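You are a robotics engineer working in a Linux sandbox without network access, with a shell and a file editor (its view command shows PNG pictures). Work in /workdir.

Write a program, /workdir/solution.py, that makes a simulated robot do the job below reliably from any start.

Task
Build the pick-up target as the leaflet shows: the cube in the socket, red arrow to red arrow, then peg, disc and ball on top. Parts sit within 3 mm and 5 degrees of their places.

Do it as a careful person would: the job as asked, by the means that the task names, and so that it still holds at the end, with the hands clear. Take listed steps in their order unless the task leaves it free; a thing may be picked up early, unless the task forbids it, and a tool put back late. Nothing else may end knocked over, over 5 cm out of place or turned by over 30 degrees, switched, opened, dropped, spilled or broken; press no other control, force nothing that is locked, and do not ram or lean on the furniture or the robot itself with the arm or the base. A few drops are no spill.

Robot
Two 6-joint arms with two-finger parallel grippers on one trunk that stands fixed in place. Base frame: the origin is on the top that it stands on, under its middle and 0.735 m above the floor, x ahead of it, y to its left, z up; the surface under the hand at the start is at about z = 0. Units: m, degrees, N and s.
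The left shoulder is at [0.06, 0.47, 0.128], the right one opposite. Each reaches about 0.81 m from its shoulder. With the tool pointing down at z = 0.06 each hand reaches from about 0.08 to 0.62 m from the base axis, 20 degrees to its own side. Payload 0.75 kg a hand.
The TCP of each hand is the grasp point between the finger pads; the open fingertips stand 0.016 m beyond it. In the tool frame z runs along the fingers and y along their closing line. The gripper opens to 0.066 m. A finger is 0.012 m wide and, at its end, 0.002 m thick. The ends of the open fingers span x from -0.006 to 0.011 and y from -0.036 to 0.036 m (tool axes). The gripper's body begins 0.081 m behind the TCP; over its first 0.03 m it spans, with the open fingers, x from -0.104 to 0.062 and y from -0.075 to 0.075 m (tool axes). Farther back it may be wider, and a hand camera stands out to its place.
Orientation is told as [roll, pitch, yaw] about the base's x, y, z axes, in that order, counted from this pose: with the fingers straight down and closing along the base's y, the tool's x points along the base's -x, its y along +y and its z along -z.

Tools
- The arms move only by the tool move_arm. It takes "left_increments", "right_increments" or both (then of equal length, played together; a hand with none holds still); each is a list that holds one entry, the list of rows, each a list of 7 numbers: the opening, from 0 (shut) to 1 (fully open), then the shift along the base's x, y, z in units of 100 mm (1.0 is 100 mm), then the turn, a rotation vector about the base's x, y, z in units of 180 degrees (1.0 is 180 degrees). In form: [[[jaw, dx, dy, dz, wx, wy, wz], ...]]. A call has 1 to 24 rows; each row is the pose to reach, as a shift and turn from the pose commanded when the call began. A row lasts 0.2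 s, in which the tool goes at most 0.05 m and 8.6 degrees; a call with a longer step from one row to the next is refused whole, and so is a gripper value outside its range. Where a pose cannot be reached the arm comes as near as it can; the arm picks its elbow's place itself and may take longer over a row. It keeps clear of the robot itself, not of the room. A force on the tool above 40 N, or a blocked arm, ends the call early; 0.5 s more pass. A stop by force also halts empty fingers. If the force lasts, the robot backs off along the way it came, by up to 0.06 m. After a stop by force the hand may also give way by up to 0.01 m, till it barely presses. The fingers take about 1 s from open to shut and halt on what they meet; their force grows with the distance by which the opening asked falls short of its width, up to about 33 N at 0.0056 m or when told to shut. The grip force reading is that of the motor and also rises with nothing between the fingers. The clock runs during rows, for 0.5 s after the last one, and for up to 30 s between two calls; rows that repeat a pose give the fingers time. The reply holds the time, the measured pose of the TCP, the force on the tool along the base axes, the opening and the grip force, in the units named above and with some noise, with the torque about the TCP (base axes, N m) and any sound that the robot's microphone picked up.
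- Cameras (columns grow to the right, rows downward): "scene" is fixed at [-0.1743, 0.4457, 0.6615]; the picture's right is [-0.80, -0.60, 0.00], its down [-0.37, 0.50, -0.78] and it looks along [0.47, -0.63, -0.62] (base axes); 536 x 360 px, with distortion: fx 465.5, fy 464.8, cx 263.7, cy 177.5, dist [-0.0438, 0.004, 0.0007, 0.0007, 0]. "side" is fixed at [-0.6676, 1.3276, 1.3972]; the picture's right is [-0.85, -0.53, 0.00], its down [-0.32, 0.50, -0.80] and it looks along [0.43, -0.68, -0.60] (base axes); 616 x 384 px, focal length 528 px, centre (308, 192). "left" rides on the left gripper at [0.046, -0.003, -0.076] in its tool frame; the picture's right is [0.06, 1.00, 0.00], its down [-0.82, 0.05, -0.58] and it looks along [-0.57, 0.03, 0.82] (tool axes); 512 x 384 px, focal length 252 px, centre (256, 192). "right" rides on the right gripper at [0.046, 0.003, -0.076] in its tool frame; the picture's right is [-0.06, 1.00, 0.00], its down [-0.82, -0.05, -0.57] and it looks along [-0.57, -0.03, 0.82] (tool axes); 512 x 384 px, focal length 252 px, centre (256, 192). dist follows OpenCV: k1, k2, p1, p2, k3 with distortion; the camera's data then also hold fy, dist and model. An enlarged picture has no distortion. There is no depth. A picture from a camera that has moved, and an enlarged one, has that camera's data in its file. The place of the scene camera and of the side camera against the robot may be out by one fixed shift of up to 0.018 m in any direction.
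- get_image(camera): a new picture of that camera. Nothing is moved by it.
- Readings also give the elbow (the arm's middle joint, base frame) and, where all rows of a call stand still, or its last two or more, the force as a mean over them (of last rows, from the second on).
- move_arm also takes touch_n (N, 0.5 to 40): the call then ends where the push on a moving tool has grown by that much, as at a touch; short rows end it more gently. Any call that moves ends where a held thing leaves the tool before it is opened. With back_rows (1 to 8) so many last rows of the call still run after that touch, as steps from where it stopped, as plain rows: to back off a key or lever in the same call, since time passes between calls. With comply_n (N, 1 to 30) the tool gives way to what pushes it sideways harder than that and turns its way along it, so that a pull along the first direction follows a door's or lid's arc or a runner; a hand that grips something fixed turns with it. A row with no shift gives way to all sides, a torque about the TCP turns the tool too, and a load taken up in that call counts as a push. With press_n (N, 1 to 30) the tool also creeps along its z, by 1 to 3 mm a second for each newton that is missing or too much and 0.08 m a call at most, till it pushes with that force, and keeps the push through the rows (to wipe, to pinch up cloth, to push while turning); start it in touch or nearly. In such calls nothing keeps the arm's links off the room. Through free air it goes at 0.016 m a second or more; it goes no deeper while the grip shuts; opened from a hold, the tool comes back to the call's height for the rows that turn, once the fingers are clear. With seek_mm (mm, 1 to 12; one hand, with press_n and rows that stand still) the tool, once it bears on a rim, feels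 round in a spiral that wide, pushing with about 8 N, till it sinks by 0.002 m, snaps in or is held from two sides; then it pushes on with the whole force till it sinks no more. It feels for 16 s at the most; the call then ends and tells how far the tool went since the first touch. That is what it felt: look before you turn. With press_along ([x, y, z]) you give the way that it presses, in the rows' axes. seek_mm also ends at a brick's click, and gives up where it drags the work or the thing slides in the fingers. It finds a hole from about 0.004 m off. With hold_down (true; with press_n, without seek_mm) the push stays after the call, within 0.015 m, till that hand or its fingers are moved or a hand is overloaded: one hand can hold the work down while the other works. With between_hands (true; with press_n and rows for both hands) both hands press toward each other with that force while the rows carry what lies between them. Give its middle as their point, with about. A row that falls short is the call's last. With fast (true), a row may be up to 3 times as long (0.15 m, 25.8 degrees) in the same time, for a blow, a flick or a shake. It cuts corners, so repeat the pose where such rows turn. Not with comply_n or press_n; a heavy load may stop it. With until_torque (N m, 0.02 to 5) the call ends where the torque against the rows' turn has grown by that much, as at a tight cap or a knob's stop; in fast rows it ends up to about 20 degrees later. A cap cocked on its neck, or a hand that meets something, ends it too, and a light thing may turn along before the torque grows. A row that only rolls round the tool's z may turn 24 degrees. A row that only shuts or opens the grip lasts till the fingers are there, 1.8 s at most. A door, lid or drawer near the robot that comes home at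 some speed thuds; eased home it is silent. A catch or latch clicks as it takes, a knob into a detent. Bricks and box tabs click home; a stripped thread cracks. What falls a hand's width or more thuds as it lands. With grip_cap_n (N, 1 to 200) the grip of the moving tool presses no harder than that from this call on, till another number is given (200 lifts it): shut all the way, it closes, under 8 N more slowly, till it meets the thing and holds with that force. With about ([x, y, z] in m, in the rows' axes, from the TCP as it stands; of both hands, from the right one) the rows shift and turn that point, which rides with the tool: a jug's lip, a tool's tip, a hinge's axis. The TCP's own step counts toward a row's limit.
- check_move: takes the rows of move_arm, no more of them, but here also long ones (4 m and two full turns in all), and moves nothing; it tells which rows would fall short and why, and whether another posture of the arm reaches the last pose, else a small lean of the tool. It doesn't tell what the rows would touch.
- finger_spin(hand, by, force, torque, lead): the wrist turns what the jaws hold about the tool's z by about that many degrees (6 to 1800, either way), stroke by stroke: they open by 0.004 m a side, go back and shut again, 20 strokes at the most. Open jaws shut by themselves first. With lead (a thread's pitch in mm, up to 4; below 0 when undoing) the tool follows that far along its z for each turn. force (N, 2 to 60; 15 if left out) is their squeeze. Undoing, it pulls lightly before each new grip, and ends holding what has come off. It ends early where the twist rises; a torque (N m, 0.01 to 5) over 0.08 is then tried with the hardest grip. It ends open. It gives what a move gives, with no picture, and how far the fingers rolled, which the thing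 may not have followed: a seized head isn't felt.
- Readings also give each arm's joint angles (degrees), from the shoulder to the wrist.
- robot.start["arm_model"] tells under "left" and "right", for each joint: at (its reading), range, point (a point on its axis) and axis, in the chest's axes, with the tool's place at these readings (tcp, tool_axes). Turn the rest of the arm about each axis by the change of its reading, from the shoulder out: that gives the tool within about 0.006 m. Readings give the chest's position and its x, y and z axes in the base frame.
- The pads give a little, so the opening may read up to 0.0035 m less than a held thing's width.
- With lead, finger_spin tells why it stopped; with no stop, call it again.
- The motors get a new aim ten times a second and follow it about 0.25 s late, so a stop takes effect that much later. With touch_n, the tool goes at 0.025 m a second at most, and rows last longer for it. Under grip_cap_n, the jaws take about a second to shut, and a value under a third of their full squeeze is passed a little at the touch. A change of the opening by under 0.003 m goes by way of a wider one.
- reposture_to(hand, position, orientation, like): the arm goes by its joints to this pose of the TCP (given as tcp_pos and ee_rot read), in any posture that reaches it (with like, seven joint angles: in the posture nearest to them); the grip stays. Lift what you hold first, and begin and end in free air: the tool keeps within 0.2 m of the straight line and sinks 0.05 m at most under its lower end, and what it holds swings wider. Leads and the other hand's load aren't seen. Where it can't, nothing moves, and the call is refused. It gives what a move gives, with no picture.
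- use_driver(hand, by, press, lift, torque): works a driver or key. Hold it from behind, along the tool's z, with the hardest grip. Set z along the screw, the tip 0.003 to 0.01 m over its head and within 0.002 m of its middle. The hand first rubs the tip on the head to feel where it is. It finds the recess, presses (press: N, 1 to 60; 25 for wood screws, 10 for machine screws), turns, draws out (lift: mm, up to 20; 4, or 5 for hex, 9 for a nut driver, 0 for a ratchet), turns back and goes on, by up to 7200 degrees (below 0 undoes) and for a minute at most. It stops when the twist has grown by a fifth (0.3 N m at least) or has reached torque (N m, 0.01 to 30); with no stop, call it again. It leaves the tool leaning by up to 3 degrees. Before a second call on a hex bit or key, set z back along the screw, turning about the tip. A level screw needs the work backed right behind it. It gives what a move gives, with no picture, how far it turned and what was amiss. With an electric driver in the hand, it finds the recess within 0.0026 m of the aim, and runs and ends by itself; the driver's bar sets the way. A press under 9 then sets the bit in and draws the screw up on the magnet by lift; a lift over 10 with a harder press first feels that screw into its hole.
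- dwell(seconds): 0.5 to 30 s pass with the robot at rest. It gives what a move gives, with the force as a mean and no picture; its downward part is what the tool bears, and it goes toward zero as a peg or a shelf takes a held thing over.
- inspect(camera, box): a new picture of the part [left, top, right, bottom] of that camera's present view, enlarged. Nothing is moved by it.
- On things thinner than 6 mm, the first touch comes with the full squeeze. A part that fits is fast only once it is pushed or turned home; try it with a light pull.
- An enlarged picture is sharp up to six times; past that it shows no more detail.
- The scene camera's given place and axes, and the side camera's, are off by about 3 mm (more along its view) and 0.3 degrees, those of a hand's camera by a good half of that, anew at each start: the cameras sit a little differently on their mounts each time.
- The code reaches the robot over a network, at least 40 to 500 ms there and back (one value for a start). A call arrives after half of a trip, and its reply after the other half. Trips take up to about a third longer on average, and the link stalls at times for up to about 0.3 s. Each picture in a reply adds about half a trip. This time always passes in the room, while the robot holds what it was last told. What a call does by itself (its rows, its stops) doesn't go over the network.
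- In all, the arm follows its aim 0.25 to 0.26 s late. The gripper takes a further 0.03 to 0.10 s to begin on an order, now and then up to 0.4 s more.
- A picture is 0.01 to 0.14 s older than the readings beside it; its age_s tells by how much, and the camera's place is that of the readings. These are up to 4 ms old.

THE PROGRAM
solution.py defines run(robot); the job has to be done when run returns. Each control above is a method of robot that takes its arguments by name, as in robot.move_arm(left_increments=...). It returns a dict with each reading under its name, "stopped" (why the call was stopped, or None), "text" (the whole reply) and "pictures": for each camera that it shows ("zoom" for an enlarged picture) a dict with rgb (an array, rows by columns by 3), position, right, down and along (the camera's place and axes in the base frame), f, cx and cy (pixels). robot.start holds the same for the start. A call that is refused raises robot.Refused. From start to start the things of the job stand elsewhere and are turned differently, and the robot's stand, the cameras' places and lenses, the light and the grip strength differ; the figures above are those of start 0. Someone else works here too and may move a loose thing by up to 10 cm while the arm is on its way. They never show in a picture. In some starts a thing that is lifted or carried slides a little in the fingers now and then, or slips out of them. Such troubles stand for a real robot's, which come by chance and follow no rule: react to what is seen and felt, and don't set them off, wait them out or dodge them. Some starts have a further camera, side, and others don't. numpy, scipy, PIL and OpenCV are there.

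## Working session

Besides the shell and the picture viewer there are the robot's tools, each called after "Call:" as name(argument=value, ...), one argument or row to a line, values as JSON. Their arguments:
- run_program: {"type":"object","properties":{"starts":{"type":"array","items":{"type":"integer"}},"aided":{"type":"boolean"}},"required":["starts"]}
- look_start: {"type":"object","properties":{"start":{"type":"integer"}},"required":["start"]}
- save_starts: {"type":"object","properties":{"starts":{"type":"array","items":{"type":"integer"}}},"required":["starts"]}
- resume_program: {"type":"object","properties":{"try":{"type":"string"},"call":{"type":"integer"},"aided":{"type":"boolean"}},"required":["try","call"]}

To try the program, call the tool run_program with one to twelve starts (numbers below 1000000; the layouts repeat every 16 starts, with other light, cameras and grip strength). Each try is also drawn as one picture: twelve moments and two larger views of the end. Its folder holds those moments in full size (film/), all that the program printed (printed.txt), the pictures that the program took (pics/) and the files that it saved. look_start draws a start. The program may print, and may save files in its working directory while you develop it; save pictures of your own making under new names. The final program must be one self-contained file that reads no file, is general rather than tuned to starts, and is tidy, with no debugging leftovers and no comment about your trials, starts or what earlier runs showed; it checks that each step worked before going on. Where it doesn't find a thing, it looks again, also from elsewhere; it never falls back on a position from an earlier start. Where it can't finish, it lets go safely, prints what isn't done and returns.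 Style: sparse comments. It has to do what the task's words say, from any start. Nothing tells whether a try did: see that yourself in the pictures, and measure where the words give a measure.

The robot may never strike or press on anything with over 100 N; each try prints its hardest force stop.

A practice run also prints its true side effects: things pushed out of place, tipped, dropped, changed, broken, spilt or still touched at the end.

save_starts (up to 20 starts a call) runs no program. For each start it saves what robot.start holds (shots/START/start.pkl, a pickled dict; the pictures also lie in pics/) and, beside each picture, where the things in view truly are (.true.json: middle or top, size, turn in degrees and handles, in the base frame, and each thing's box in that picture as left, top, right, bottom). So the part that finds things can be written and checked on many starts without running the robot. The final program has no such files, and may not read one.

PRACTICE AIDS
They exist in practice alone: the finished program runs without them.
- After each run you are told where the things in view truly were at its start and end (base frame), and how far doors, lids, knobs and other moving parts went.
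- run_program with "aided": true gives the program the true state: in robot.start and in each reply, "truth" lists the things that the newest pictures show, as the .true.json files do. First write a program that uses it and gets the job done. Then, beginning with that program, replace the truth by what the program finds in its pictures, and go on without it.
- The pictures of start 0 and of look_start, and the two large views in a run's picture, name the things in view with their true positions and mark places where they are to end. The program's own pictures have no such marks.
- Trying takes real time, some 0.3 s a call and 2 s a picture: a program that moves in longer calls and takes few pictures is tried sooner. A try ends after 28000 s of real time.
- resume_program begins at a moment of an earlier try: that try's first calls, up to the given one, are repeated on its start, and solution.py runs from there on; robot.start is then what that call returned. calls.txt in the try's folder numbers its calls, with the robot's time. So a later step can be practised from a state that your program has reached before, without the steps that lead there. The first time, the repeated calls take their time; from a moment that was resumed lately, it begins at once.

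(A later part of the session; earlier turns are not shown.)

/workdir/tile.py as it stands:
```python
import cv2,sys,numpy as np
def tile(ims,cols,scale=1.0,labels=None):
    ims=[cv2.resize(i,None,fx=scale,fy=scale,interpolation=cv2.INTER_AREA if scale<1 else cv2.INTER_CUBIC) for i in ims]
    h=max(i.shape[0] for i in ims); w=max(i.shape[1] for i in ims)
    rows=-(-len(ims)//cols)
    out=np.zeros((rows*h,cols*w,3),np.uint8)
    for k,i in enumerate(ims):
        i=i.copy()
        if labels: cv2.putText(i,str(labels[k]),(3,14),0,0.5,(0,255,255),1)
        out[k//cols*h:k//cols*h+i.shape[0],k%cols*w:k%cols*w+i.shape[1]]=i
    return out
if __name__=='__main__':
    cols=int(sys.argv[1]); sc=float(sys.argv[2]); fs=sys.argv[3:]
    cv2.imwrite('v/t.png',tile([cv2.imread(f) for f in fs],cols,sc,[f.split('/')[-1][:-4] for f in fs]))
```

```bash
cd /workdir; head -32 runs/013_start12/detail.txt | cut -c1-200; echo; sed -n 1,200p runs/013_start3/detail.txt | cut -c1-210 | head -90
```

```text
[1]   spot scene leaflet (False,) 0.76 seen 0.99 marks 0.00 [453.83 -81.5    1.05] tilt 0.5 hd -5.9 | true [464. -92. 133.] tilt 0 yaw -96.0
[3]   spot scene plate (False,) 0.83 seen 0.99 marks 0.45 [288.1  -89.02   2.7 ] tilt 0.5 hd 0.3
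[5]   spot scene ball (False,) 0.83 seen 1.00 marks 0.00 [228.33 -72.5   28.83] tilt 0.1 hd 1.3 | true [236. -83.  33.] tilt 0 yaw 41.0
[7]   spot scene peg (False,) 0.74 seen 1.00 marks 0.00 [ 296.7  -251.92   47.45] tilt 0.3 hd -1.2 | true [ 305. -262.   48.] tilt 0 yaw 90.0
[9]   spot scene cube (False,) 0.98 seen 1.00 marks 0.95 [282.96  18.48  19.62] tilt 0.5 hd -79.7 | true [290.   7.  25.] tilt 0 yaw -170.0
[11]   spot scene disc (False,) 0.94 seen 1.00 marks 0.93 [245.19 262.41  10.21] tilt 0.4 hd -1.8 | true [256. 253.  13.] tilt 0 yaw -92.0
[15]   track left plate 0.84 seen 0.92 marks 0.00 [ 296.35 -118.03   15.22] tilt 3.7 hd -1.7
[17]   track left plate 0.80 seen 0.78 marks 0.00 [ 292.4  -116.37   14.24] tilt 3.5 hd -1.9
[19]   track left plate 0.42 seen 0.74 marks 0.00 [ 294.26 -131.64   -3.86] tilt 0.7 hd -2.2
[21]   track left plate 0.90 seen 0.89 marks 0.13 [ 293.82 -115.91   13.46] tilt 4.0 hd -1.7
[23]   track left plate 0.90 seen 0.82 marks 0.00 [ 292.13 -115.39   13.32] tilt 3.7 hd -1.9
[23] The left hand did not get a good view of the plate; looking again
[24]   spot scene leaflet (False,) 0.86 seen 0.98 marks 0.00 [453.74 -81.61   1.21] tilt 0.5 hd -5.9 | true [464. -92. 133.] tilt 0 yaw -96.0
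[26]   spot scene plate (False,) 0.98 seen 0.86 marks 0.75 [287.97 -89.12   2.92] tilt 0.5 hd 0.3
[28]   spot scene ball (False,) 0.79 seen 1.00 marks 0.00 [228.44 -72.39  28.54] tilt 0.1 hd 2.7 | true [236. -83.  33.] tilt 0 yaw 41.0
[30]   spot scene peg (False,) 0.73 seen 1.00 marks 0.00 [ 296.35 -251.99   47.91] tilt 0.3 hd 3.9 | true [ 305. -262.   48.] tilt 0 yaw 90.0
[35]   spot scene cube (False,) 0.55 seen 1.00 marks 0.26 [283.15  18.63  19.2 ] tilt 0.5 hd -79.7 | true [290.   7.  25.] tilt 0 yaw -170.0
[37]   spot side cube (False,) 0.81 seen 1.00 marks 0.82 [288.46  22.9   22.16] tilt 0.4 hd -79.8 | true [290.   7.  25.] tilt 0 yaw -170.0
[39]   spot scene disc (False,) 0.94 seen 1.00 marks 0.93 [245.08 262.27  10.41] tilt 0.3 hd -5.7 | true [256. 253.  13.] tilt 0 yaw -92.0
[41]   track left plate 0.84 seen 0.93 marks 0.00 [ 296.49 -118.1    15.31] tilt 3.7 hd -1.7
[43]   track left plate 0.80 seen 0.79 marks 0.00 [ 292.55 -116.64   14.22] tilt 3.6 hd -1.9
[45]   track left plate 0.40 seen 0.85 marks 0.00 [ 292.83 -116.45   12.48] tilt 6.1 hd 1.4
[47]   track left plate 0.90 seen 0.88 marks 0.13 [ 293.95 -115.96   13.21] tilt 4.0 hd -1.7
[49]   track left plate 0.90 seen 0.81 marks 0.00 [ 291.72 -115.42   13.12] tilt 3.7 hd -1.9
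[49] The left hand did not get a good view of the plate; looking again
[50]   spot scene leaflet (False,) 0.85 seen 0.98 marks 0.00 [453.76 -81.72   1.33] tilt 0.5 hd -6.0 | true [464. -92. 133.] tilt 0 yaw -96.0
[53]   spot left plate (False,) 0.78 seen 0.89 marks 0.00 [ 296.09 -122.66   24.65] tilt 3.4 hd -1.7
[55]   spot scene ball (False,) 0.85 seen 1.00 marks 0.00 [228.32 -72.51  28.85] tilt 0.1 hd 1.4 | true [236. -83.  33.] tilt 0 yaw 41.0
[57]   spot scene peg (False,) 0.73 seen 1.00 marks 0.00 [ 296.39 -251.96   47.93] tilt 0.3 hd 0.3 | true [ 305. -262.   48.] tilt 0 yaw 90.0
[59]   spot scene cube (False,) 0.97 seen 1.00 marks 0.94 [230.77  39.58  19.53] tilt 0.5 hd -80.9 | true [239.  28.  25.] tilt 0 yaw -171.0
[61]   spot scene disc (False,) 0.95 seen 1.00 marks 0.93 [245.14 262.4   10.25] tilt 0.3 hd -4.5 | true [256. 253.  13.] tilt 0 yaw -92.0
[63]   track left plate 0.83 seen 0.88 marks 0.00 [ 297.03 -117.73   15.5 ] tilt 3.7 hd -1.6

[1]   spot scene leaflet (False,) 0.62 seen 0.82 marks 0.00 [ 555.9  -126.4    -7.91] tilt 0.8 hd 10.5 | true [ 574. -143.  133.] tilt 0 yaw -79.0
[2]   spot side leaflet (False,) 0.72 seen 0.57 marks 0.00 [ 575.16 -197.36    2.83] tilt 0.2 hd 10.5 | true [ 574. -143.  133.] tilt 0 yaw -79.0
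[7]   spot scene plate (False,) 0.61 seen 0.96 marks 0.22 [335.37 -38.5   -5.87] tilt 0.5 hd -0.2
[9]   spot side plate (False,) 0.89 seen 0.99 marks 0.85 [336.85 -36.78   2.49] tilt 0.2 hd -0.0
[11]   spot scene ball (False,) 0.88 seen 1.00 marks 0.00 [315.41  17.4   21.39] tilt 0.1 hd -4.2 | true [326.   5.  33.] tilt 0 yaw -158.0
[15]   spot scene peg (False,) 0.80 seen 1.00 marks 0.00 [ 370.82 -229.4    11.76] tilt 90.2 hd -39.9 | true [ 355. -212.   48.] tilt 0 yaw 90.0
[19]   spot scene cube (False,) 0.97 seen 1.00 marks 0.93 [172.17 -73.69   9.33] tilt 0.4 hd -87.9 | true [180. -83.  25.] tilt 0 yaw -178.0
[21]   spot scene disc (False,) 0.94 seen 1.00 marks 0.85 [500.72 309.91   7.67] tilt 0.6 hd -37.4 | true [516. 295.  13.] tilt 0 yaw 172.0
[25]   track left plate 0.85 seen 0.90 marks 0.90 [341.33 -45.72   6.17] tilt 1.8 hd -0.8
[27]   track left plate 0.92 seen 0.79 marks 0.93 [355.27 -50.87   7.69] tilt 0.4 hd -0.0
[29]   track left plate 0.71 seen 0.86 marks 0.92 [351.25 -48.18   8.87] tilt 0.3 hd 0.1
[31]   track left plate 0.80 seen 0.85 marks 0.91 [351.5  -48.07   8.08] tilt 0.2 hd 0.0
[33]   track left plate 0.93 seen 0.86 marks 0.92 [340.84 -43.49  10.21] tilt 0.3 hd -0.1
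[37]   track right plate 0.92 seen 0.87 marks 0.87 [338.38 -51.29   5.45] tilt 2.2 hd -3.1
[39]   track right plate 0.87 seen 0.86 marks 0.87 [338.33 -38.29   9.42] tilt 2.1 hd -1.0
[41]   track right plate 0.92 seen 0.84 marks 0.92 [346.93 -52.29   9.66] tilt 0.7 hd -0.6
[43]   track right plate 0.94 seen 0.79 marks 0.93 [343.4  -53.76   7.85] tilt 0.5 hd -0.3
[45]   track right plate 0.92 seen 0.84 marks 0.92 [343.68 -53.72   8.36] tilt 0.3 hd -0.3
[47]   track scene plate 0.76 seen 0.76 marks 0.26 [335.58 -38.71  -6.14] tilt 0.5 hd -0.2
[48]   track side plate 0.13 seen 0.87 marks 0.00 [328.53 -40.39   7.  ] tilt 1.8 hd -1.8
[50]   spot scene ball (False,) 0.89 seen 1.00 marks 0.00 [328.9   -2.07  30.37] tilt 0.0 hd 1.0 | true [326.   5.  33.] tilt 0 yaw -158.0
[52]   spot scene peg (False,) 0.72 seen 1.00 marks 0.00 [ 368.45 -232.81   48.12] tilt 0.2 hd 10.7 | true [ 355. -212.   48.] tilt 0 yaw 90.0
[55]   spot scene cube (False,) 0.97 seen 1.00 marks 0.93 [179.8  -87.77  24.28] tilt 0.3 hd -87.7 | true [180. -83.  25.] tilt 0 yaw -178.0
[60]   spot scene disc (False,) 0.39 seen 1.00 marks 0.00 [662.66 500.56  18.4 ] tilt 90.0 hd 39.0 | true [516. 295.  13.] tilt 0 yaw 172.0
[63]   spot side disc (False,) 0.95 seen 1.00 marks 0.92 [514.42 285.71  15.97] tilt 0.2 hd -2.1 | true [516. 295.  13.] tilt 0 yaw 172.0
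[64]   calib [343.9  -53.61   8.  ] tilt 0.0 hd -0.3 [ 1.11  0.03 -0.09 -1.05 -1.28  1.46 -0.16  0.   -0.01  1.1   1.5   0.37] [ 0.89 -0.22 -0.07 -2.13 -0.05 -2.27 -0.13 -0.2  -0.01  0.32  0.25  0.05] [  8.32 -
[65]   track scene ball 0.89 seen 1.00 marks 0.00 [328.43  -1.67  30.84] tilt 0.0 hd 2.3 | true [326.   5.  33.] tilt 0 yaw -158.0
[66]   track scene peg 0.67 seen 0.93 marks 0.00 [ 360.57 -224.18   48.12] tilt 0.1 hd 11.1 | true [ 355. -212.   48.] tilt 0 yaw 90.0
[67]   track scene cube 0.97 seen 1.00 marks 0.93 [180.13 -88.26  23.84] tilt 0.3 hd -87.8 | true [180. -83.  25.] tilt 0 yaw -178.0
[68]   track scene disc 0.11 seen 1.00 marks 0.33 [530.65 282.67  15.87] tilt 0.0 hd -2.1 | true [516. 295.  13.] tilt 0 yaw 172.0
[69]   track side disc 0.96 seen 1.00 marks 0.92 [514.71 287.01  15.24] tilt 0.2 hd -1.3 | true [516. 295.  13.] tilt 0 yaw 172.0
[69] plan cube right cost 0.2 tilt 8 
[71]   track right cube 0.96 seen 1.00 marks 0.87 [179.69 -88.07  24.57] tilt 0.7 hd -88.0 | true [180. -83.  25.] tilt 0 yaw -178.0
[73]   track right cube 0.94 seen 1.00 marks 0.82 [179.65 -88.21  24.98] tilt 0.7 hd -87.9 | true [180. -83.  25.] tilt 0 yaw -178.0
[75]   track right cube 0.93 seen 0.91 marks 0.79 [179.88 -87.76  25.35] tilt 0.8 hd -87.9 | true [180. -83.  25.] tilt 0 yaw -178.0
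[78]   load cube 0.89 w 0.0493 in [ 2.38 -1.35 10.02] [-7.24 -0.09] [179.33 -90.46  68.3 ] tilt 0.7 hd -88.0 | true [180. -86.  68.] tilt 0 yaw -178.0
[80]   load cube 0.91 w 0.0493 in [ 3.98  0.54 11.77] [-8.2   0.36] [341.52 -56.91  72.69] tilt 1.2 hd -0.4 | true [343. -53.  71.] tilt 2 yaw -90.0
[81]   track right plate 0.97 seen 0.32 marks 0.83 [343.57 -53.88   8.71] tilt 0.2 hd -0.3
[83]   load cube 0.86 w 0.0493 in [ 3.98  0.51 12.03] [-8.32  0.35] [343.96 -53.17  53.13] tilt 0.1 hd -0.2 | true [345. -49.  52.] tilt 1 yaw -90.0
[84]   track right plate 0.88 seen 0.34 marks 0.88 [343.82 -53.86   8.61] tilt 0.2 hd -0.4
[86]   poise n 2 pred [0.34 0.53] gap 7.3 q [ 53.  30.  79.   8.  65. -36.]
[87]   lower cube [-0.31 -0.85 -7.15] [-1.2 -1.5  1.2]
[89]   pressed n 2 1.4 [-1.4 -3.1 11.1]
[93]   track right plate 0.97 seen 0.38 marks 0.92 [344.08 -53.16   9.14] tilt 0.2 hd -0.3
[94]   track right cube 0.89 seen 0.88 marks 0.96 [343.97 -53.42  34.45] tilt 0.3 hd -0.2 | true [345. -50.  33.] tilt 0 yaw -90.0
[94]   seated cube True [-0.03 -0.26  0.  ]
[96]   track scene cube 0.96 seen 0.74 marks 0.92 [342.7  -51.81  35.08] tilt 0.5 hd 0.1 | true [345. -50.  33.] tilt 0 yaw -90.0
[97]   track scene ball 0.89 seen 1.00 marks 0.00 [328.73  -2.01  30.55] tilt 0.0 hd 2.6 | true [326.   5.  33.] tilt 0 yaw -158.0
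[98]   track scene peg 0.67 seen 0.93 marks 0.00 [ 360.37 -223.96   48.12] tilt 0.1 hd 11.2 | true [ 355. -212.   48.] tilt 0 yaw 90.0
[99]   track scene disc 0.08 seen 1.00 marks 0.24 [527.12 283.1   16.25] tilt 0.3 hd -2.4 | true [516. 295.  13.] tilt 0 yaw 172.0
[100]   track side disc 0.96 seen 1.00 marks 0.92 [514.53 286.45  15.58] tilt 0.2 hd 0.6 | true [516. 295.  13.] tilt 0 yaw 172.0
[100] plan peg right cost 0.0 tilt 8 
[102]   track right peg 0.02 seen 1.00 marks 0.00 [ 360.28 -217.06   48.27] tilt 0.1 hd 10.6 | true [ 355. -212.   48.] tilt 0 yaw 90.0
[104]   spot right peg (False,) 0.75 seen 0.93 marks 0.00 [ 354.57 -213.36   49.15] tilt 3.3 hd 9.5 | true [ 355. -212.   48.] tilt 0 yaw 90.0
[104] The peg is not where it was; looking again
[106]   track scene cube 0.96 seen 0.74 marks 0.92 [342.73 -51.82  35.07] tilt 0.5 hd 0.0 | true [345. -50.  33.] tilt 0 yaw -90.0
[107]   track scene ball 0.89 seen 1.00 marks 0.00 [328.63  -1.93  30.64] tilt 0.1 hd 3.2 | true [326.   5.  33.] tilt 0 yaw -158.0
[108]   track scene peg 0.74 seen 1.00 marks 0.00 [ 352.45 -215.11   48.54] tilt 0.2 hd 6.7 | true [ 355. -212.   48.] tilt 0 yaw 90.0
[109]   track scene disc 0.08 seen 1.00 marks 0.21 [527.91 283.43  16.21] tilt 0.2 hd -2.2 | true [516. 295.  13.] tilt 0 yaw 172.0
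[110]   track side disc 0.96 seen 1.00 marks 0.92 [514.78 287.31  15.06] tilt 0.2 hd -1.7 | true [516. 295.  13.] tilt 0 yaw 172.0
[110] plan peg right cost 0.0 tilt 8 
[112]   track right peg 0.78 seen 1.00 marks 0.00 [ 354.65 -214.79   49.93] tilt 3.0 hd 8.7 | true [ 355. -212.   48.] tilt 0 yaw 90.0
[114]   track right peg 0.80 seen 1.00 marks 0.00 [ 353.45 -215.84   49.27] tilt 0.1 hd 10.0 | true [ 355. -212.   48.] tilt 0 yaw 90.0
[116]   track right peg 0.80 seen 1.00 marks 0.00 [ 353.79 -216.     49.25] tilt 0.1 hd 8.1 | true [ 355. -212.   48.] tilt 0 yaw 90.0
[120]   load peg 0.93 w 0.0145 in [ 3.2  -0.83 23.8 ] [-7.75 -1.14] [ 353.37 -215.76  107.29] tilt 1.2 hd 8.3 | true [ 355. -212.  106.] tilt 1 yaw 90.0
[122]   load peg 0.95 w 0.0145 in [ 3.71 -0.36 23.83] [-7.85 -1.07] [343.8  -53.57 127.57] tilt 0.5 hd 24.2 | true [346. -49. 126.] tilt 0 yaw 107.0
[123]   track right cube 0.89 seen 0.67 marks 0.97 [343.79 -53.43  33.53] tilt 0.3 hd -0.3 | true [345. -50.  33.] tilt 0 yaw -90.0
[125]   load peg 0.95 w 0.0145 in [ 3.57 -0.39 23.9 ] [-7.87 -1.05] [342.15 -52.83 104.75] tilt 0.1 hd 22.6 | true [344. -49. 104.] tilt 0 yaw 106.0
[126]   track right cube 0.89 seen 0.64 marks 0.96 [343.93 -53.38  34.18] tilt 0.5 hd -0.3 | true [345. -50.  33.] tilt 0 yaw -90.0
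[127]   poise n 1 pred [-0.12 -0.13] gap 2.2 q [55. 25. 75.  1. 72.  3.]
[128]   lower peg [ 0.29 -1.47 -8.52] [-1.7 -1.9  0.6]
[131]   pressed n 3 -0.0 [ 0.9  2.  13. ]
[135]   track right cube 0.88 seen 0.65 marks 0.87 [343.76 -53.56  33.53] tilt 0.5 hd -0.4 | true [345. -50.  33.] tilt 0 yaw -90.0
[136]   track right peg 0.97 seen 0.65 marks 0.00 [343.5  -54.26  71.83] tilt 0.3 hd 20.3 | true [346. -50.  70.] tilt 0 yaw 108.0
[136]   seated peg True [-0.02 -0.53  0.  ]
[138]   track scene peg 0.92 seen 0.63 marks 0.00 [345.23 -54.78  70.41] tilt 0.2 hd 0.8 | true [346. -50.  70.] tilt 0 yaw 108.0
[139]   track scene ball 0.89 seen 1.00 marks 0.00 [328.42  -1.72  30.84] tilt 0.0 hd 2.2 | true [326.   5.  33.] tilt 0 yaw -158.0
[140]   track scene disc 0.08 seen 1.00 marks 0.24 [532.05 285.55  16.03] tilt 0.1 hd -2.8 | true [516. 295.  13.] tilt 0 yaw 172.0
[141]   track side disc 0.96 seen 1.00 marks 0.92 [514.79 287.29  15.07] tilt 0.2 hd -2.8 | true [516. 295.  13.] tilt 0 yaw 172.0
[141] plan disc left cost 0.6 tilt 22 
[143]   track left disc 0.88 seen 1.00 marks 0.66 [519.4  289.33  14.15] tilt 1.1 hd -1.2 | true [516. 295.  13.] tilt 0 yaw 172.0
[145]   track left disc 0.88 seen 1.00 marks 0.64 [519.1  289.19  13.92] tilt 1.2 hd 0.0 | true [516. 295.  13.] tilt 0 yaw 172.0
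[147]   track left disc 0.87 seen 1.00 marks 0.62 [518.84 289.34  13.53] tilt 1.1 hd 1.4 | true [516. 295.  13.] tilt 0 yaw 172.0
[151]   load disc 0.84 w 0.0377 in [1.96 0.07 5.88] [-20.67   0.21] [518.4  289.56  56.29] tilt 1.0 hd 1.0 | true [516. 295.  56.] tilt 0 yaw 173.0
[154]   load disc 0.98 w 0.0371 in [3.29 1.28 5.21] [-20.35   0.14] [344.28 -52.26 151.75] tilt 0.1 hd -45.9 | true [347. -50. 150.] tilt 0 yaw 133.0
[155]   track left peg 0.97 seen 0.47 marks 0.00 [343.62 -53.15  70.75] tilt 0.2 hd -0.7 | true [346. -50.  70.] tilt 0 yaw 108.0
[157]   load disc 0.98 w 0.0371 in [3.24 0.9  5.21] [-20.37   0.05] [342.07 -54.03 129.76] tilt 0.1 hd -46.4 | true [344. -51. 128.] tilt 0 yaw 133.0
[158]   track left peg 0.95 seen 0.29 marks 0.00 [343.44 -53.15  70.75] tilt 0.8 hd -0.7 | true [346. -50.  70.] tilt 0 yaw 108.0
[167]   poise n 9 pred [0.14 0.37] gap 6.0 q [61. 37. 55.  0. 69.  1.]
[168] lower disc [ 1.91 -1.9   1.2 ] [-5.  10.3  2.4]
```

```bash
cd /workdir && grep -h -E "poise|lower|pressed|seated|load" runs/013_start13/detail.txt | cut -c1-200; grep -B3 -A8 "cube is not where" runs/013_start9/detail.txt | cut -c1-200
```

```text
[61]   load cube 0.91 w 0.0496 in [1.83 0.6  9.31] [-7.8  -0.31] [245.05 237.38  72.51] tilt 0.8 hd -3.7 | true [252. 239.  71.] tilt 0 yaw -94.0
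[63]   load cube 0.91 w 0.0496 in [1.73 0.84 9.17] [-7.83 -0.26] [237.32  96.6   75.63] tilt 0.5 hd 0.6 | true [245.  99.  74.] tilt 1 yaw -90.0
[66]   load cube 0.94 w 0.0496 in [1.72 0.62 9.15] [-7.79 -0.22] [238.46  97.63  54.29] tilt 0.1 hd 0.4 | true [246. 100.  53.] tilt 0 yaw -90.0
[77]   poise n 10 pred [0.33 0.11] gap 5.4 q [ 63.  14. 106.   5.  52. -30.]
[78] lower cube [ 2.03 -1.24  1.32] [-4.3  5.9  9.7]
[81]   load cube 0.93 w 0.0496 in [1.95 1.   9.1 ] [-7.24 -0.5 ] [238.16  96.36  56.38] tilt 1.0 hd 0.3 | true [246.  99.  55.] tilt 0 yaw -90.0
[83]   poise n 1 pred [ 0.69 -0.01] gap 6.9 q [ 63.  14. 106.   4.  52. -30.]
[84] lower cube [ 0.63 -2.42  0.01] [-3.5  6.4  8.8]
[87]   load cube 0.93 w 0.0496 in [2.02 1.21 8.7 ] [-4.24 -0.46] [238.37  95.92  54.85] tilt 3.1 hd 0.6 | true [246.  98.  53.] tilt 3 yaw -90.0
[92]   poise n 4 pred [ 0.36 -0.54] gap 5.8 q [ 64.  15. 103.   2.  56. -28.]
[93]   lower cube [ 0.64  1.   -5.74] [-1.   2.8  1.9]
[95]   pressed n 2 -0.0 [-2.   0.7  9.5]
[100]   seated cube True [0.48 0.1  0.  ]
[116]   load peg 0.97 w 0.0148 in [ 3.44  0.56 24.02] [-8.3   0.66] [246.82 -64.02 106.98] tilt 0.8 hd 4.7 | true [257. -62. 106.] tilt 1 yaw 90.0
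[118]   load peg 0.97 w 0.0148 in [ 2.73  0.41 24.4 ] [-8.67  0.6 ] [238.98  96.53 130.3 ] tilt 0.5 hd 10.1 | true [248.  99. 129.] tilt 0 yaw 96.0
[121]   load peg 0.97 w 0.0148 in [ 2.83  0.57 24.79] [-8.8   0.53] [235.6   97.33 106.27] tilt 0.4 hd 10.3 | true [244. 100. 105.] tilt 0 yaw 96.0
[125]   poise n 3 pred [-0.56  0.01] gap 7.3 q [ 65.   6. 102.  -1.  60.  -1.]
[126] lower peg [-0.87 -2.8  -0.11] [-1.6  4.1 11.7]
[129]   load peg 0.97 w 0.0148 in [ 3.63  0.57 24.23] [-11.79   0.61] [236.69  95.99 106.33] tilt 2.6 hd 9.9 | true [245.  98. 106.] tilt 2 yaw 96.0
[131]   poise n 1 pred [-0.36  0.12] gap 5.7 q [ 65.   5. 105.  -1.  56.  -0.]
[132]   lower peg [ 0.09  1.69 -8.3 ] [-0.7  2.6  0.3]
[135]   pressed n 3 -0.5 [-0.4  0.7  9.5]
[140]   seated peg True [ 0.26 -0.    0.  ]
[153]   load disc 0.83 w 0.037 in [-0.71  0.43  6.47] [-7.15 -0.29] [216.2  304.39  59.99] tilt 1.8 hd 2.2 | true [223. 306.  58.] tilt 1 yaw -92.0
[155]   load disc 0.83 w 0.037 in [-0.73  0.62  6.17] [-7.26 -0.36] [237.23  94.86 147.87] tilt 0.6 hd -19.4 | true [246.  97. 146.] tilt 2 yaw -114.0
[158]   load disc 0.83 w 0.037 in [-0.55  0.42  6.51] [-7.27 -0.32] [236.68  96.65 127.56] tilt 0.2 hd -19.4 | true [245.  99. 126.] tilt 1 yaw -114.0
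[161]   poise n 2 pred [ 0.04 -0.43] gap 5.1 q [64.  8. 99.  0. 65. -2.]
[162] lower disc [ 2.32 -1.9   1.05] [-2.3  3.   8.5]
[165]   load disc 0.82 w 0.037 in [-0.59  0.34  6.43] [-7.83 -0.07] [237.21  98.7  129.75] tilt 0.9 hd -19.8 | true [246. 101. 128.] tilt 2 yaw -114.0
[172]   poise n 6 pred [ 0.21 -0.47] gap 7.9 q [ 64.   7. 100.   0.  62.  -2.]
[173] lower disc [ 1.19 -1.85  0.8 ] [-1.4  4.1  8.3]
[176]   load disc 0.84 w 0.037 in [-0.91  0.44  6.36] [-10.01   0.08] [238.31  97.79 130.  ] tilt 2.3 hd -20.4 | true [247. 100. 128.] tilt 3 yaw -114.0
[179]   poise n 2 pred [-0.48  0.23] gap 5.7 q [ 64.   6. 102.  -0.  59.  -2.]
[180] lower disc [ 0.32 -1.56  0.46] [-3.1  6.   7.3]
[183]   load disc 0.84 w 0.037 in [-0.98  0.63  5.97] [-12.63   0.26] [239.26  95.41 131.44] tilt 2.8 hd -19.9 | true [248.  97. 130.] tilt 4 yaw -113.0
[186]   poise n 2 pred [ 0.12 -0.09] gap 6.6 q [ 64.   4. 104.  -0.  57.  -2.]
[187]   lower disc [-0.43 -0.49 -7.16] [ 0.8 -0.4  2.8]
[189]   pressed n 2 0.6 [-1.7  3.6  9.4]
[194]   seated disc True [-0.66  1.34  0.  ]
[208]   load ball 0.78 w 0.0481 in [1.33 0.62 2.41] [-13.17   0.03] [225.9  159.69  69.25] tilt 8.9 hd 1.5 | true [233. 162.  68.] tilt 1 yaw -4.0
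[210]   load ball 0.72 w 0.0481 in [1.27 0.45 2.46] [-14.03  -0.96] [237.1   97.98 176.45] tilt 14.3 hd 14.5 | true [246. 100. 175.] tilt 22 yaw 14.0
[213]   load ball 0.75 w 0.0481 in [1.71 0.51 2.53] [-14.87  -1.91] [237.28  96.46 155.16] tilt 15.0 hd 14.3 | true [246.  98. 153.] tilt 22 yaw 13.0
[215]   poise n 1 pred [-0.31 -1.01] gap 3.6 q [65. 12. 90. -0. 76.  4.]
[216]   lower ball [-1.1  -0.55 -3.43] [-1.3  2.8  5.6]
[221]   seated ball True [ 0.36 -0.39  0.  ]
[54] plan cube left cost 0.2 tilt 8 
[56]   track left cube 0.12 seen 1.00 marks 0.04 [200.28 119.    25.03] tilt 1.0 hd -59.0 | true [229. 133.  25.] tilt 0 yaw -150.0
[58]   spot left cube (False,) 0.98 seen 0.86 marks 0.95 [228.67 135.94  25.44] tilt 0.7 hd -59.4 | true [229. 133.  25.] tilt 0 yaw -150.0
[58] The cube is not where it was; looking again
[60]   track scene ball 0.87 seen 1.00 marks 0.00 [ 317.34 -102.84   22.99] tilt 0.0 hd -1.1 | true [ 314. -103.   25.] tilt 0 yaw -17.0
[61]   track scene peg 0.75 seen 1.00 marks 0.00 [ 308.75 -162.58   45.76] tilt 0.0 hd -1.7 | true [ 305. -162.   48.] tilt 0 yaw 90.0
[62]   track scene cube 0.98 seen 1.00 marks 0.96 [232.07 134.27  23.41] tilt 0.5 hd -60.0 | true [229. 133.  25.] tilt 0 yaw -150.0
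[63]   track scene disc 0.95 seen 1.00 marks 0.92 [325.91 133.35  15.48] tilt 0.4 hd -15.0 | true [326. 129.  13.] tilt 0 yaw 110.0
[63] plan cube left cost 0.2 tilt 8 
[65]   track left cube 0.99 seen 1.00 marks 0.97 [228.16 135.99  25.55] tilt 0.6 hd -59.4 | true [229. 133.  25.] tilt 0 yaw -150.0
[67]   track left cube 0.99 seen 1.00 marks 0.97 [228.31 136.14  25.35] tilt 0.6 hd -59.4 | true [229. 133.  25.] tilt 0 yaw -150.0
[69]   track left cube 0.98 seen 0.88 marks 0.97 [228.42 136.17  25.69] tilt 0.7 hd -59.4 | true [229. 133.  25.] tilt 0 yaw -150.0
```

```bash
cd /workdir && python3 dev/ov.py 013_start3 52 48 60 102 158 47 && cp v/t.png v/a.png && python3 dev/ov.py 013_start12 15 19 26 && cp v/t.png v/b.png; grep -E "track left (peg|disc|cube)" runs/013_start13/detail.txt | cut -c1-170
```

```text
[54]   track left cube 0.99 seen 1.00 marks 0.96 [244.61 238.5   26.62] tilt 0.5 hd -3.5 | true [251. 241.  25.] tilt 0 yaw -94.0
[56]   track left cube 0.94 seen 1.00 marks 0.81 [244.89 238.45  26.3 ] tilt 0.5 hd -3.5 | true [251. 241.  25.] tilt 0 yaw -94.0
[58]   track left cube 0.85 seen 0.90 marks 0.81 [245.12 238.53  26.21] tilt 0.6 hd -3.4 | true [251. 241.  25.] tilt 0 yaw -94.0
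[100]   track left cube 0.96 seen 0.89 marks 0.96 [237.31  97.4   34.37] tilt 0.4 hd 0.3 | true [246. 100.  33.] tilt 0 yaw -90.0
[107]   track left peg 0.96 seen 0.78 marks 0.00 [245.21 -63.14  50.62] tilt 0.2 hd 2.2 | true [255. -62.  48.] tilt 0 yaw 90.0
[109]   track left peg 0.96 seen 0.80 marks 0.00 [245.02 -63.43  49.87] tilt 0.3 hd 5.1 | true [255. -62.  48.] tilt 0 yaw 90.0
[112]   track left peg 0.96 seen 0.82 marks 0.00 [245.11 -63.41  49.64] tilt 0.4 hd 3.8 | true [255. -62.  48.] tilt 0 yaw 90.0
[119]   track left cube 0.89 seen 0.77 marks 0.96 [236.91  97.26  34.24] tilt 0.3 hd 0.2 | true [246. 100.  33.] tilt 0 yaw -90.0
[122]   track left cube 0.92 seen 0.74 marks 0.94 [237.13  97.1   34.1 ] tilt 0.3 hd 0.3 | true [246. 100.  33.] tilt 0 yaw -90.0
[130]   track left cube 0.93 seen 0.62 marks 0.96 [236.91  97.15  34.04] tilt 0.5 hd 0.3 | true [245. 100.  33.] tilt 0 yaw -90.0
[139]   track left cube 0.93 seen 0.66 marks 0.89 [236.93  97.03  34.05] tilt 0.4 hd 0.3 | true [245. 100.  33.] tilt 0 yaw -90.0
[140]   track left peg 0.96 seen 0.65 marks 0.00 [237.01  97.22  71.48] tilt 0.1 hd 10.6 | true [246. 100.  70.] tilt 0 yaw 98.0
[146]   track left disc 0.88 seen 1.00 marks 0.72 [214.54 305.57  15.01] tilt 1.0 hd 0.9 | true [221. 308.  13.] tilt 0 yaw -93.0
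[148]   track left disc 0.88 seen 1.00 marks 0.70 [215.   305.81  14.9 ] tilt 1.0 hd 0.8 | true [221. 308.  13.] tilt 0 yaw -93.0
[150]   track left disc 0.87 seen 1.00 marks 0.66 [215.07 305.8   14.53] tilt 1.0 hd 2.2 | true [221. 308.  13.] tilt 0 yaw -93.0
[156]   track left peg 0.91 seen 0.28 marks 0.00 [237.04  97.35  71.05] tilt 0.5 hd 0.2 | true [246. 100.  70.] tilt 0 yaw 98.0
[159]   track left peg 0.84 seen 0.12 marks 0.00 [237.03  97.43  71.04] tilt 1.1 hd 0.2 | true [246. 100.  70.] tilt 0 yaw 98.0
[166]   track left peg 0.82 seen 0.11 marks 0.00 [236.92  97.4   71.05] tilt 1.4 hd 0.3 | true [246. 100.  70.] tilt 0 yaw 98.0
[177]   track left peg 0.60 seen 0.15 marks 0.00 [237.57  96.66  71.04] tilt 1.4 hd 0.2 | true [246.  99.  70.] tilt 0 yaw 99.0
[184]   track left peg 0.88 seen 0.21 marks 0.00 [237.09  97.12  71.04] tilt 1.5 hd 0.4 | true [246.  99.  70.] tilt 0 yaw 99.0
[193]   track left peg 0.15 seen 0.14 marks 0.00 [233.41 100.66  71.04] tilt 1.5 hd 0.3 | true [246.  99.  70.] tilt 0 yaw 101.0
[194]   track left disc 0.87 seen 1.00 marks 0.73 [236.81  97.53 110.82] tilt 0.9 hd -21.6 | true [246.  99. 109.] tilt 0 yaw -110.0
[211]   track left disc 0.76 seen 0.35 marks 0.00 [236.66  97.39 110.92] tilt 0.9 hd 0.2 | true [246.  99. 109.] tilt 0 yaw -110.0
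[214]   track left disc 0.75 seen 0.29 marks 0.00 [236.67  97.39 110.91] tilt 1.0 hd 0.6 | true [246.  99. 109.] tilt 0 yaw -110.0
[220]   track left disc 0.19 seen 0.24 marks 0.00 [229.95  98.82 111.09] tilt 0.8 hd 1.2 | true [246.  99. 109.] tilt 0 yaw -110.0
```

View /workdir/v/a.png

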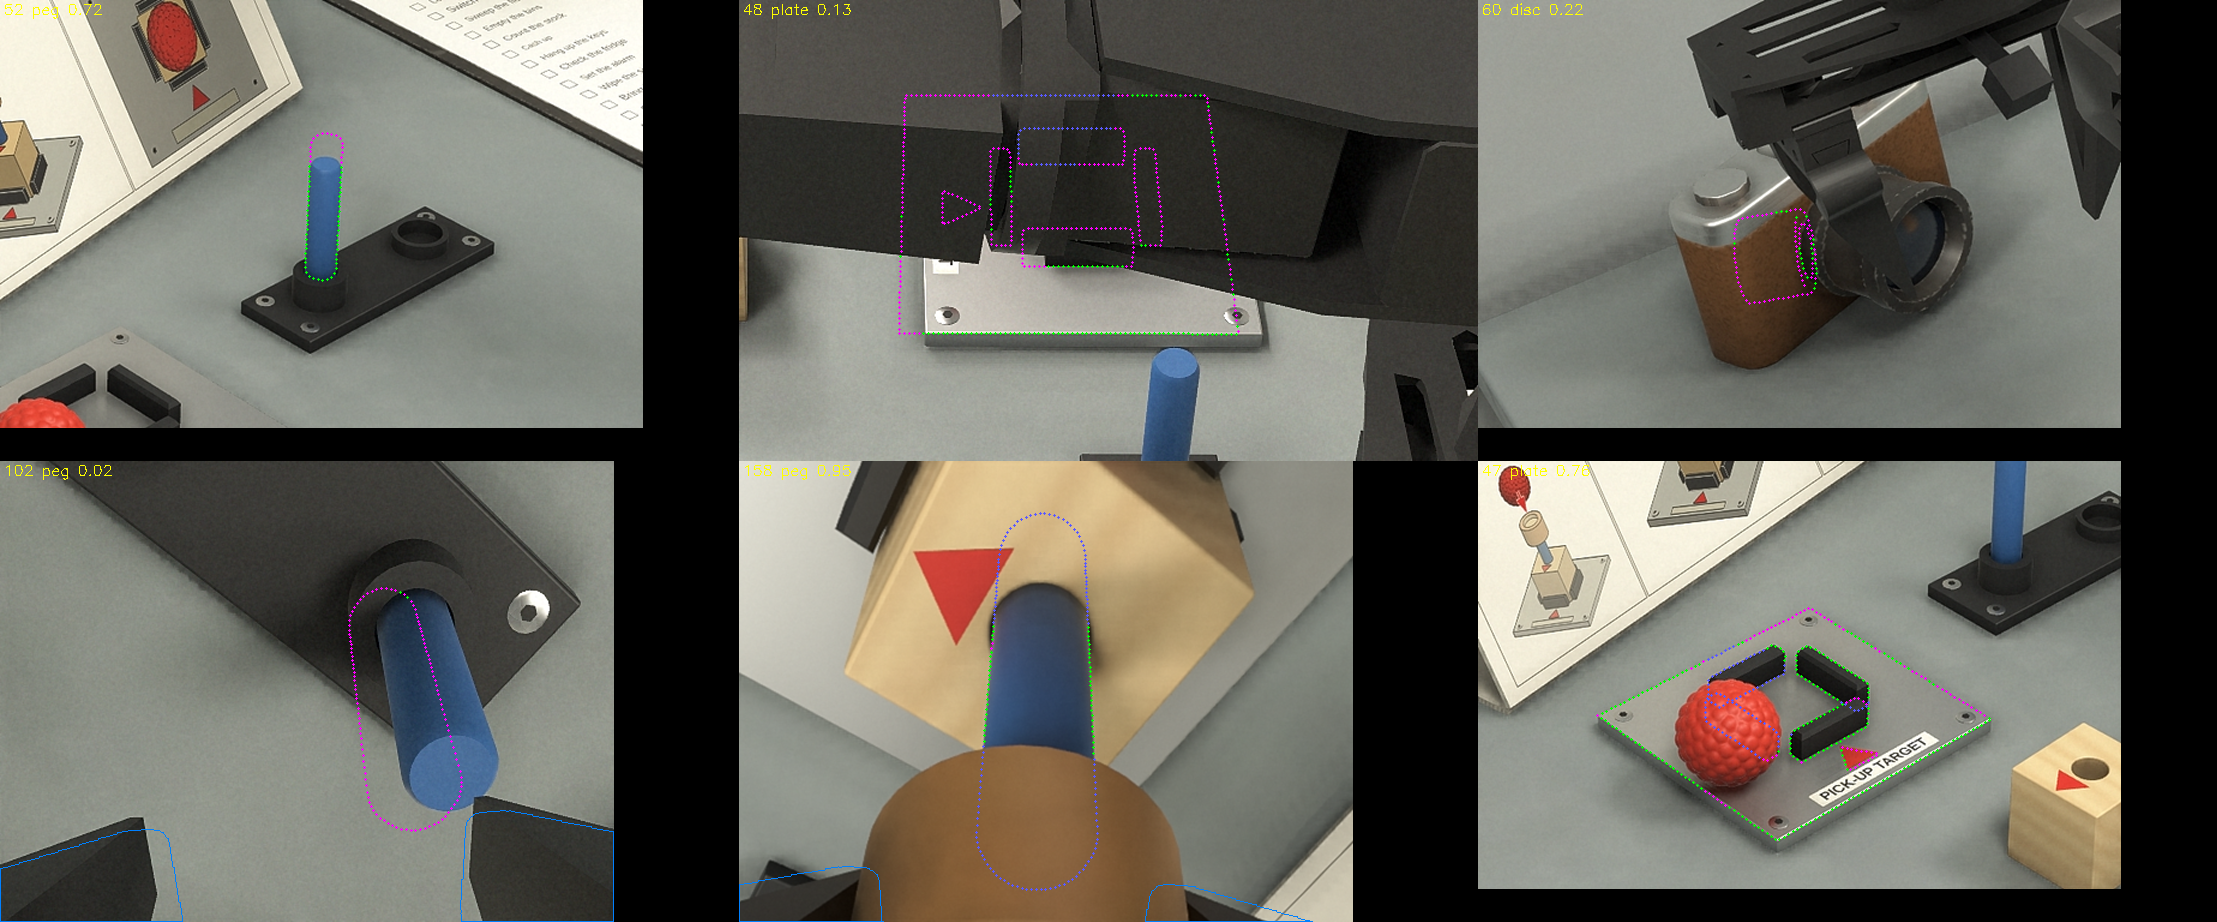

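View /workdir/v/b.png

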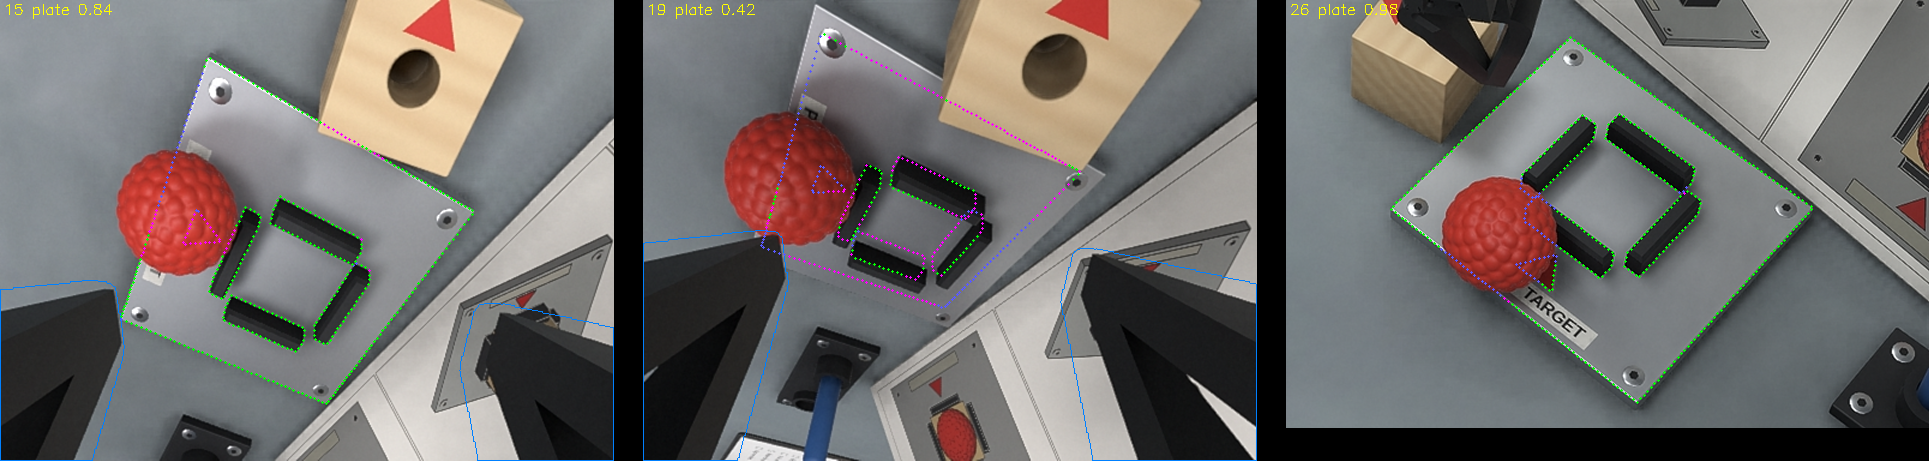

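```bash
cd /workdir && cat dev/seq2.py; python3 dev/seq2.py 013_start13 left 156 189
```

```text
import sys; sys.path.insert(0,'/workdir/dev')
from ov import *
np.set_printoptions(precision=2,suppress=True,linewidth=220,floatmode='fixed')
L=load(sys.argv[1]); side=sys.argv[2]; a,b=int(sys.argv[3]),int(sys.argv[4])
def rd(r):
    R=Rotation.from_euler('xyz',r[side+'_ee_rot'],degrees=True).as_matrix()
    return pose(R,r[side+'_tcp_pos'])@DOWN
class R: start=L['start']
cmd=forward(side,Arm(R,side).command); pc=pq=0
for i,(n,kw,r) in enumerate(L['log']):
    if n=='move_arm' and side+'_increments' in kw:
        row=np.array(kw[side+'_increments'][0][-1]); rows=len(kw[side+'_increments'][0])
        cmd=nudged(cmd,np.r_[row[4:]*np.pi,row[1:4]/10])
    elif n=='dwell': rows=0
    else: continue
    c=joints(side,cmd); q=np.delete(r[side+'_joint angles'],2)
    if a<=i+1<=b: print(i+1,rows,r['time_s'],'dcmd',c-pc,'dq',q-pq,'e',c-q,'p',np.array(r[side+'_tcp_pos'])*1000)
    pc,pq=c,q
157 4 186.7 dcmd [-0.32  0.46  4.09  0.11 -4.77 -0.38] dq [-0.10  0.40  3.40  0.00 -4.20  0.00] e [-0.15 -0.33  0.06  0.02 -0.22 -0.13] p [240.80  92.90 132.30]
160 2 188.3 dcmd [-0.03 -0.00  0.00 -0.00  0.00  0.00] dq [0.00 0.00 0.00 0.00 0.00 0.00] e [-0.17 -0.33  0.06  0.02 -0.22 -0.13] p [240.80  93.10 131.90]
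161 2 189.4 dcmd [ 0.00  0.00 -0.82 -0.00  0.00  0.00] dq [ 0.00  0.10 -0.10  0.00 -0.10  0.00] e [-0.17 -0.43 -0.66  0.02 -0.12 -0.13] p [241.40  92.30 132.90]
162 6 191.2 dcmd [0.00 1.86 0.00 0.00 0.00 0.00] dq [-0.30  0.70 -0.20  0.10 -0.30 -0.40] e [ 0.13  0.73 -0.46 -0.08  0.18  0.27] p [243.70  91.00 128.80]
163 3 192.5 dcmd [ 0.00 -2.47 -1.05 -0.00  1.32 -0.00] dq [ 0.10 -0.60 -0.50 -0.20  1.30  0.10] e [ 0.03 -1.14 -1.01  0.12  0.20  0.17] p [242.80  93.10 134.80]
164 2 193.6 dcmd [ 0.20 -0.72  1.69  0.01 -1.15  0.18] dq [ 0.00 -0.50  0.80  0.00 -0.60  0.10] e [ 0.23 -1.36 -0.12  0.13 -0.35  0.25] p [241.40  95.00 134.40]
167 2 195.1 dcmd [ 0.09 -0.71  1.34  0.00 -2.22  0.00] dq [ 0.20 -0.80  1.40  0.00 -2.10  0.20] e [ 0.13 -1.27 -0.17  0.13 -0.47  0.05] p [240.40  93.80 133.80]
168 2 196.2 dcmd [-0.26  0.00 -0.63 -0.00  0.00  0.00] dq [-0.10 -0.20  0.00  0.10 -0.70 -0.20] e [-0.04 -1.07 -0.80  0.03  0.23  0.25] p [242.10  92.30 135.40]
169 2 197.2 dcmd [ 0.00  0.00  0.95  0.00 -0.00  0.00] dq [-0.10  0.00  0.60  0.00  0.00 -0.10] e [ 0.06 -1.07 -0.46  0.03  0.23  0.35] p [241.50  95.30 132.00]
170 2 198.3 dcmd [ 0.15 -0.00 -0.61  0.00  0.00 -0.00] dq [ 0.10  0.00 -0.20  0.00  0.30  0.10] e [ 0.11 -1.07 -0.86  0.03 -0.07  0.25] p [241.00  94.60 133.10]
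171 2 199.4 dcmd [ 0.00  0.00 -0.23 -0.00 -0.00  0.00] dq [ 0.10  0.00 -0.30  0.00  0.00  0.20] e [ 0.01 -1.07 -0.79  0.03 -0.07  0.05] p [240.50  92.80 135.30]
172 2 200.4 dcmd [-0.17  0.00 -0.00  0.00 -0.00 -0.00] dq [-0.10 -0.10 -0.10  0.00  0.00 -0.10] e [-0.06 -0.97 -0.69  0.03 -0.07  0.15] p [241.50  92.80 135.80]
173 6 202.3 dcmd [ 0.00  2.88  0.00 -0.00  0.00  0.00] dq [-0.10  1.20 -0.20  0.10 -0.30 -0.20] e [ 0.04  0.72 -0.49 -0.07  0.23  0.35] p [242.50  91.50 128.60]
174 3 203.6 dcmd [ 0.00 -2.41 -1.07 -0.00  1.34  0.00] dq [ 0.10 -0.50 -0.60  0.10  1.60  0.00] e [-0.06 -1.19 -0.96 -0.17 -0.03  0.35] p [241.20  93.10 134.60]
175 2 204.6 dcmd [ 0.30  1.06 -0.05 -0.48  0.65  0.20] dq [ 0.00  0.00  0.00 -0.50  0.30  0.20] e [ 0.24 -0.13 -1.01 -0.16  0.32  0.34] p [242.20  94.40 134.60]
178 2 206.2 dcmd [ 0.14 -2.64  3.20 -0.00 -4.91  0.00] dq [ 0.10 -1.70  2.90 -0.10 -4.60  0.20] e [ 0.29 -1.06 -0.71 -0.06  0.01  0.14] p [241.80  93.30 133.70]
179 2 207.2 dcmd [ 0.07  0.00 -0.00 -0.00 -0.00  0.00] dq [0.20 0.00 0.00 0.00 0.00 0.00] e [ 0.16 -1.06 -0.71 -0.06  0.01  0.14] p [240.90  93.00 133.60]
180 6 209.1 dcmd [ 0.00  2.72  0.00  0.00  0.00 -0.00] dq [ 0.00  1.00 -0.40 -0.10  0.10  0.10] e [ 0.16  0.66 -0.31  0.04 -0.09  0.04] p [241.70  91.20 128.30]
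181 3 210.3 dcmd [ 0.00 -2.18 -1.62 -0.00  1.84 -0.00] dq [ 0.00  0.00 -1.30  0.00  1.60 -0.10] e [ 0.16 -1.52 -0.64  0.04  0.14  0.14] p [242.40  90.60 134.90]
182 2 211.4 dcmd [-0.37 -0.01  0.45  0.18  0.47 -0.18] dq [-0.40 -0.20  0.00  0.40  0.40 -0.50] e [ 0.19 -1.33 -0.18 -0.17  0.22  0.47] p [242.90  92.20 135.80]
185 2 212.9 dcmd [ 0.24 -2.29  3.97 -0.34 -5.67  0.36] dq [ 0.20 -2.30  3.80 -0.50 -5.00  0.30] e [ 0.23 -1.32 -0.01 -0.01 -0.45  0.53] p [242.00  94.70 134.10]
186 2 214.0 dcmd [ 0.09  0.00 -0.00 -0.00 -0.00  0.00] dq [0.10 0.00 0.00 0.00 0.00 0.20] e [ 0.22 -1.32 -0.01 -0.01 -0.45  0.33] p [241.30  94.30 134.30]
187 6 215.9 dcmd [ 0.00  3.14  0.00  0.00 -0.00 -0.00] dq [ 0.00  1.80  0.30  0.10 -0.50  0.00] e [ 0.22  0.03 -0.31 -0.11  0.05  0.33] p [240.90  93.70 120.40]
188 4 217.3 dcmd [ 0.00  0.52  1.09  0.00 -1.87  0.00] dq [ 0.20  0.60  0.20 -0.20 -1.00  0.20] e [ 0.02 -0.05  0.57  0.09 -0.82  0.13] p [241.80  91.70 115.20]
189 2 218.4 dcmd [ 0.00  0.28 -0.34 -0.00 -0.14 -0.00] dq [ 0.00  0.00  0.00  0.10 -0.40  0.00] e [ 0.02  0.22  0.24 -0.01 -0.56  0.13] p [242.00  90.60 115.20]
```

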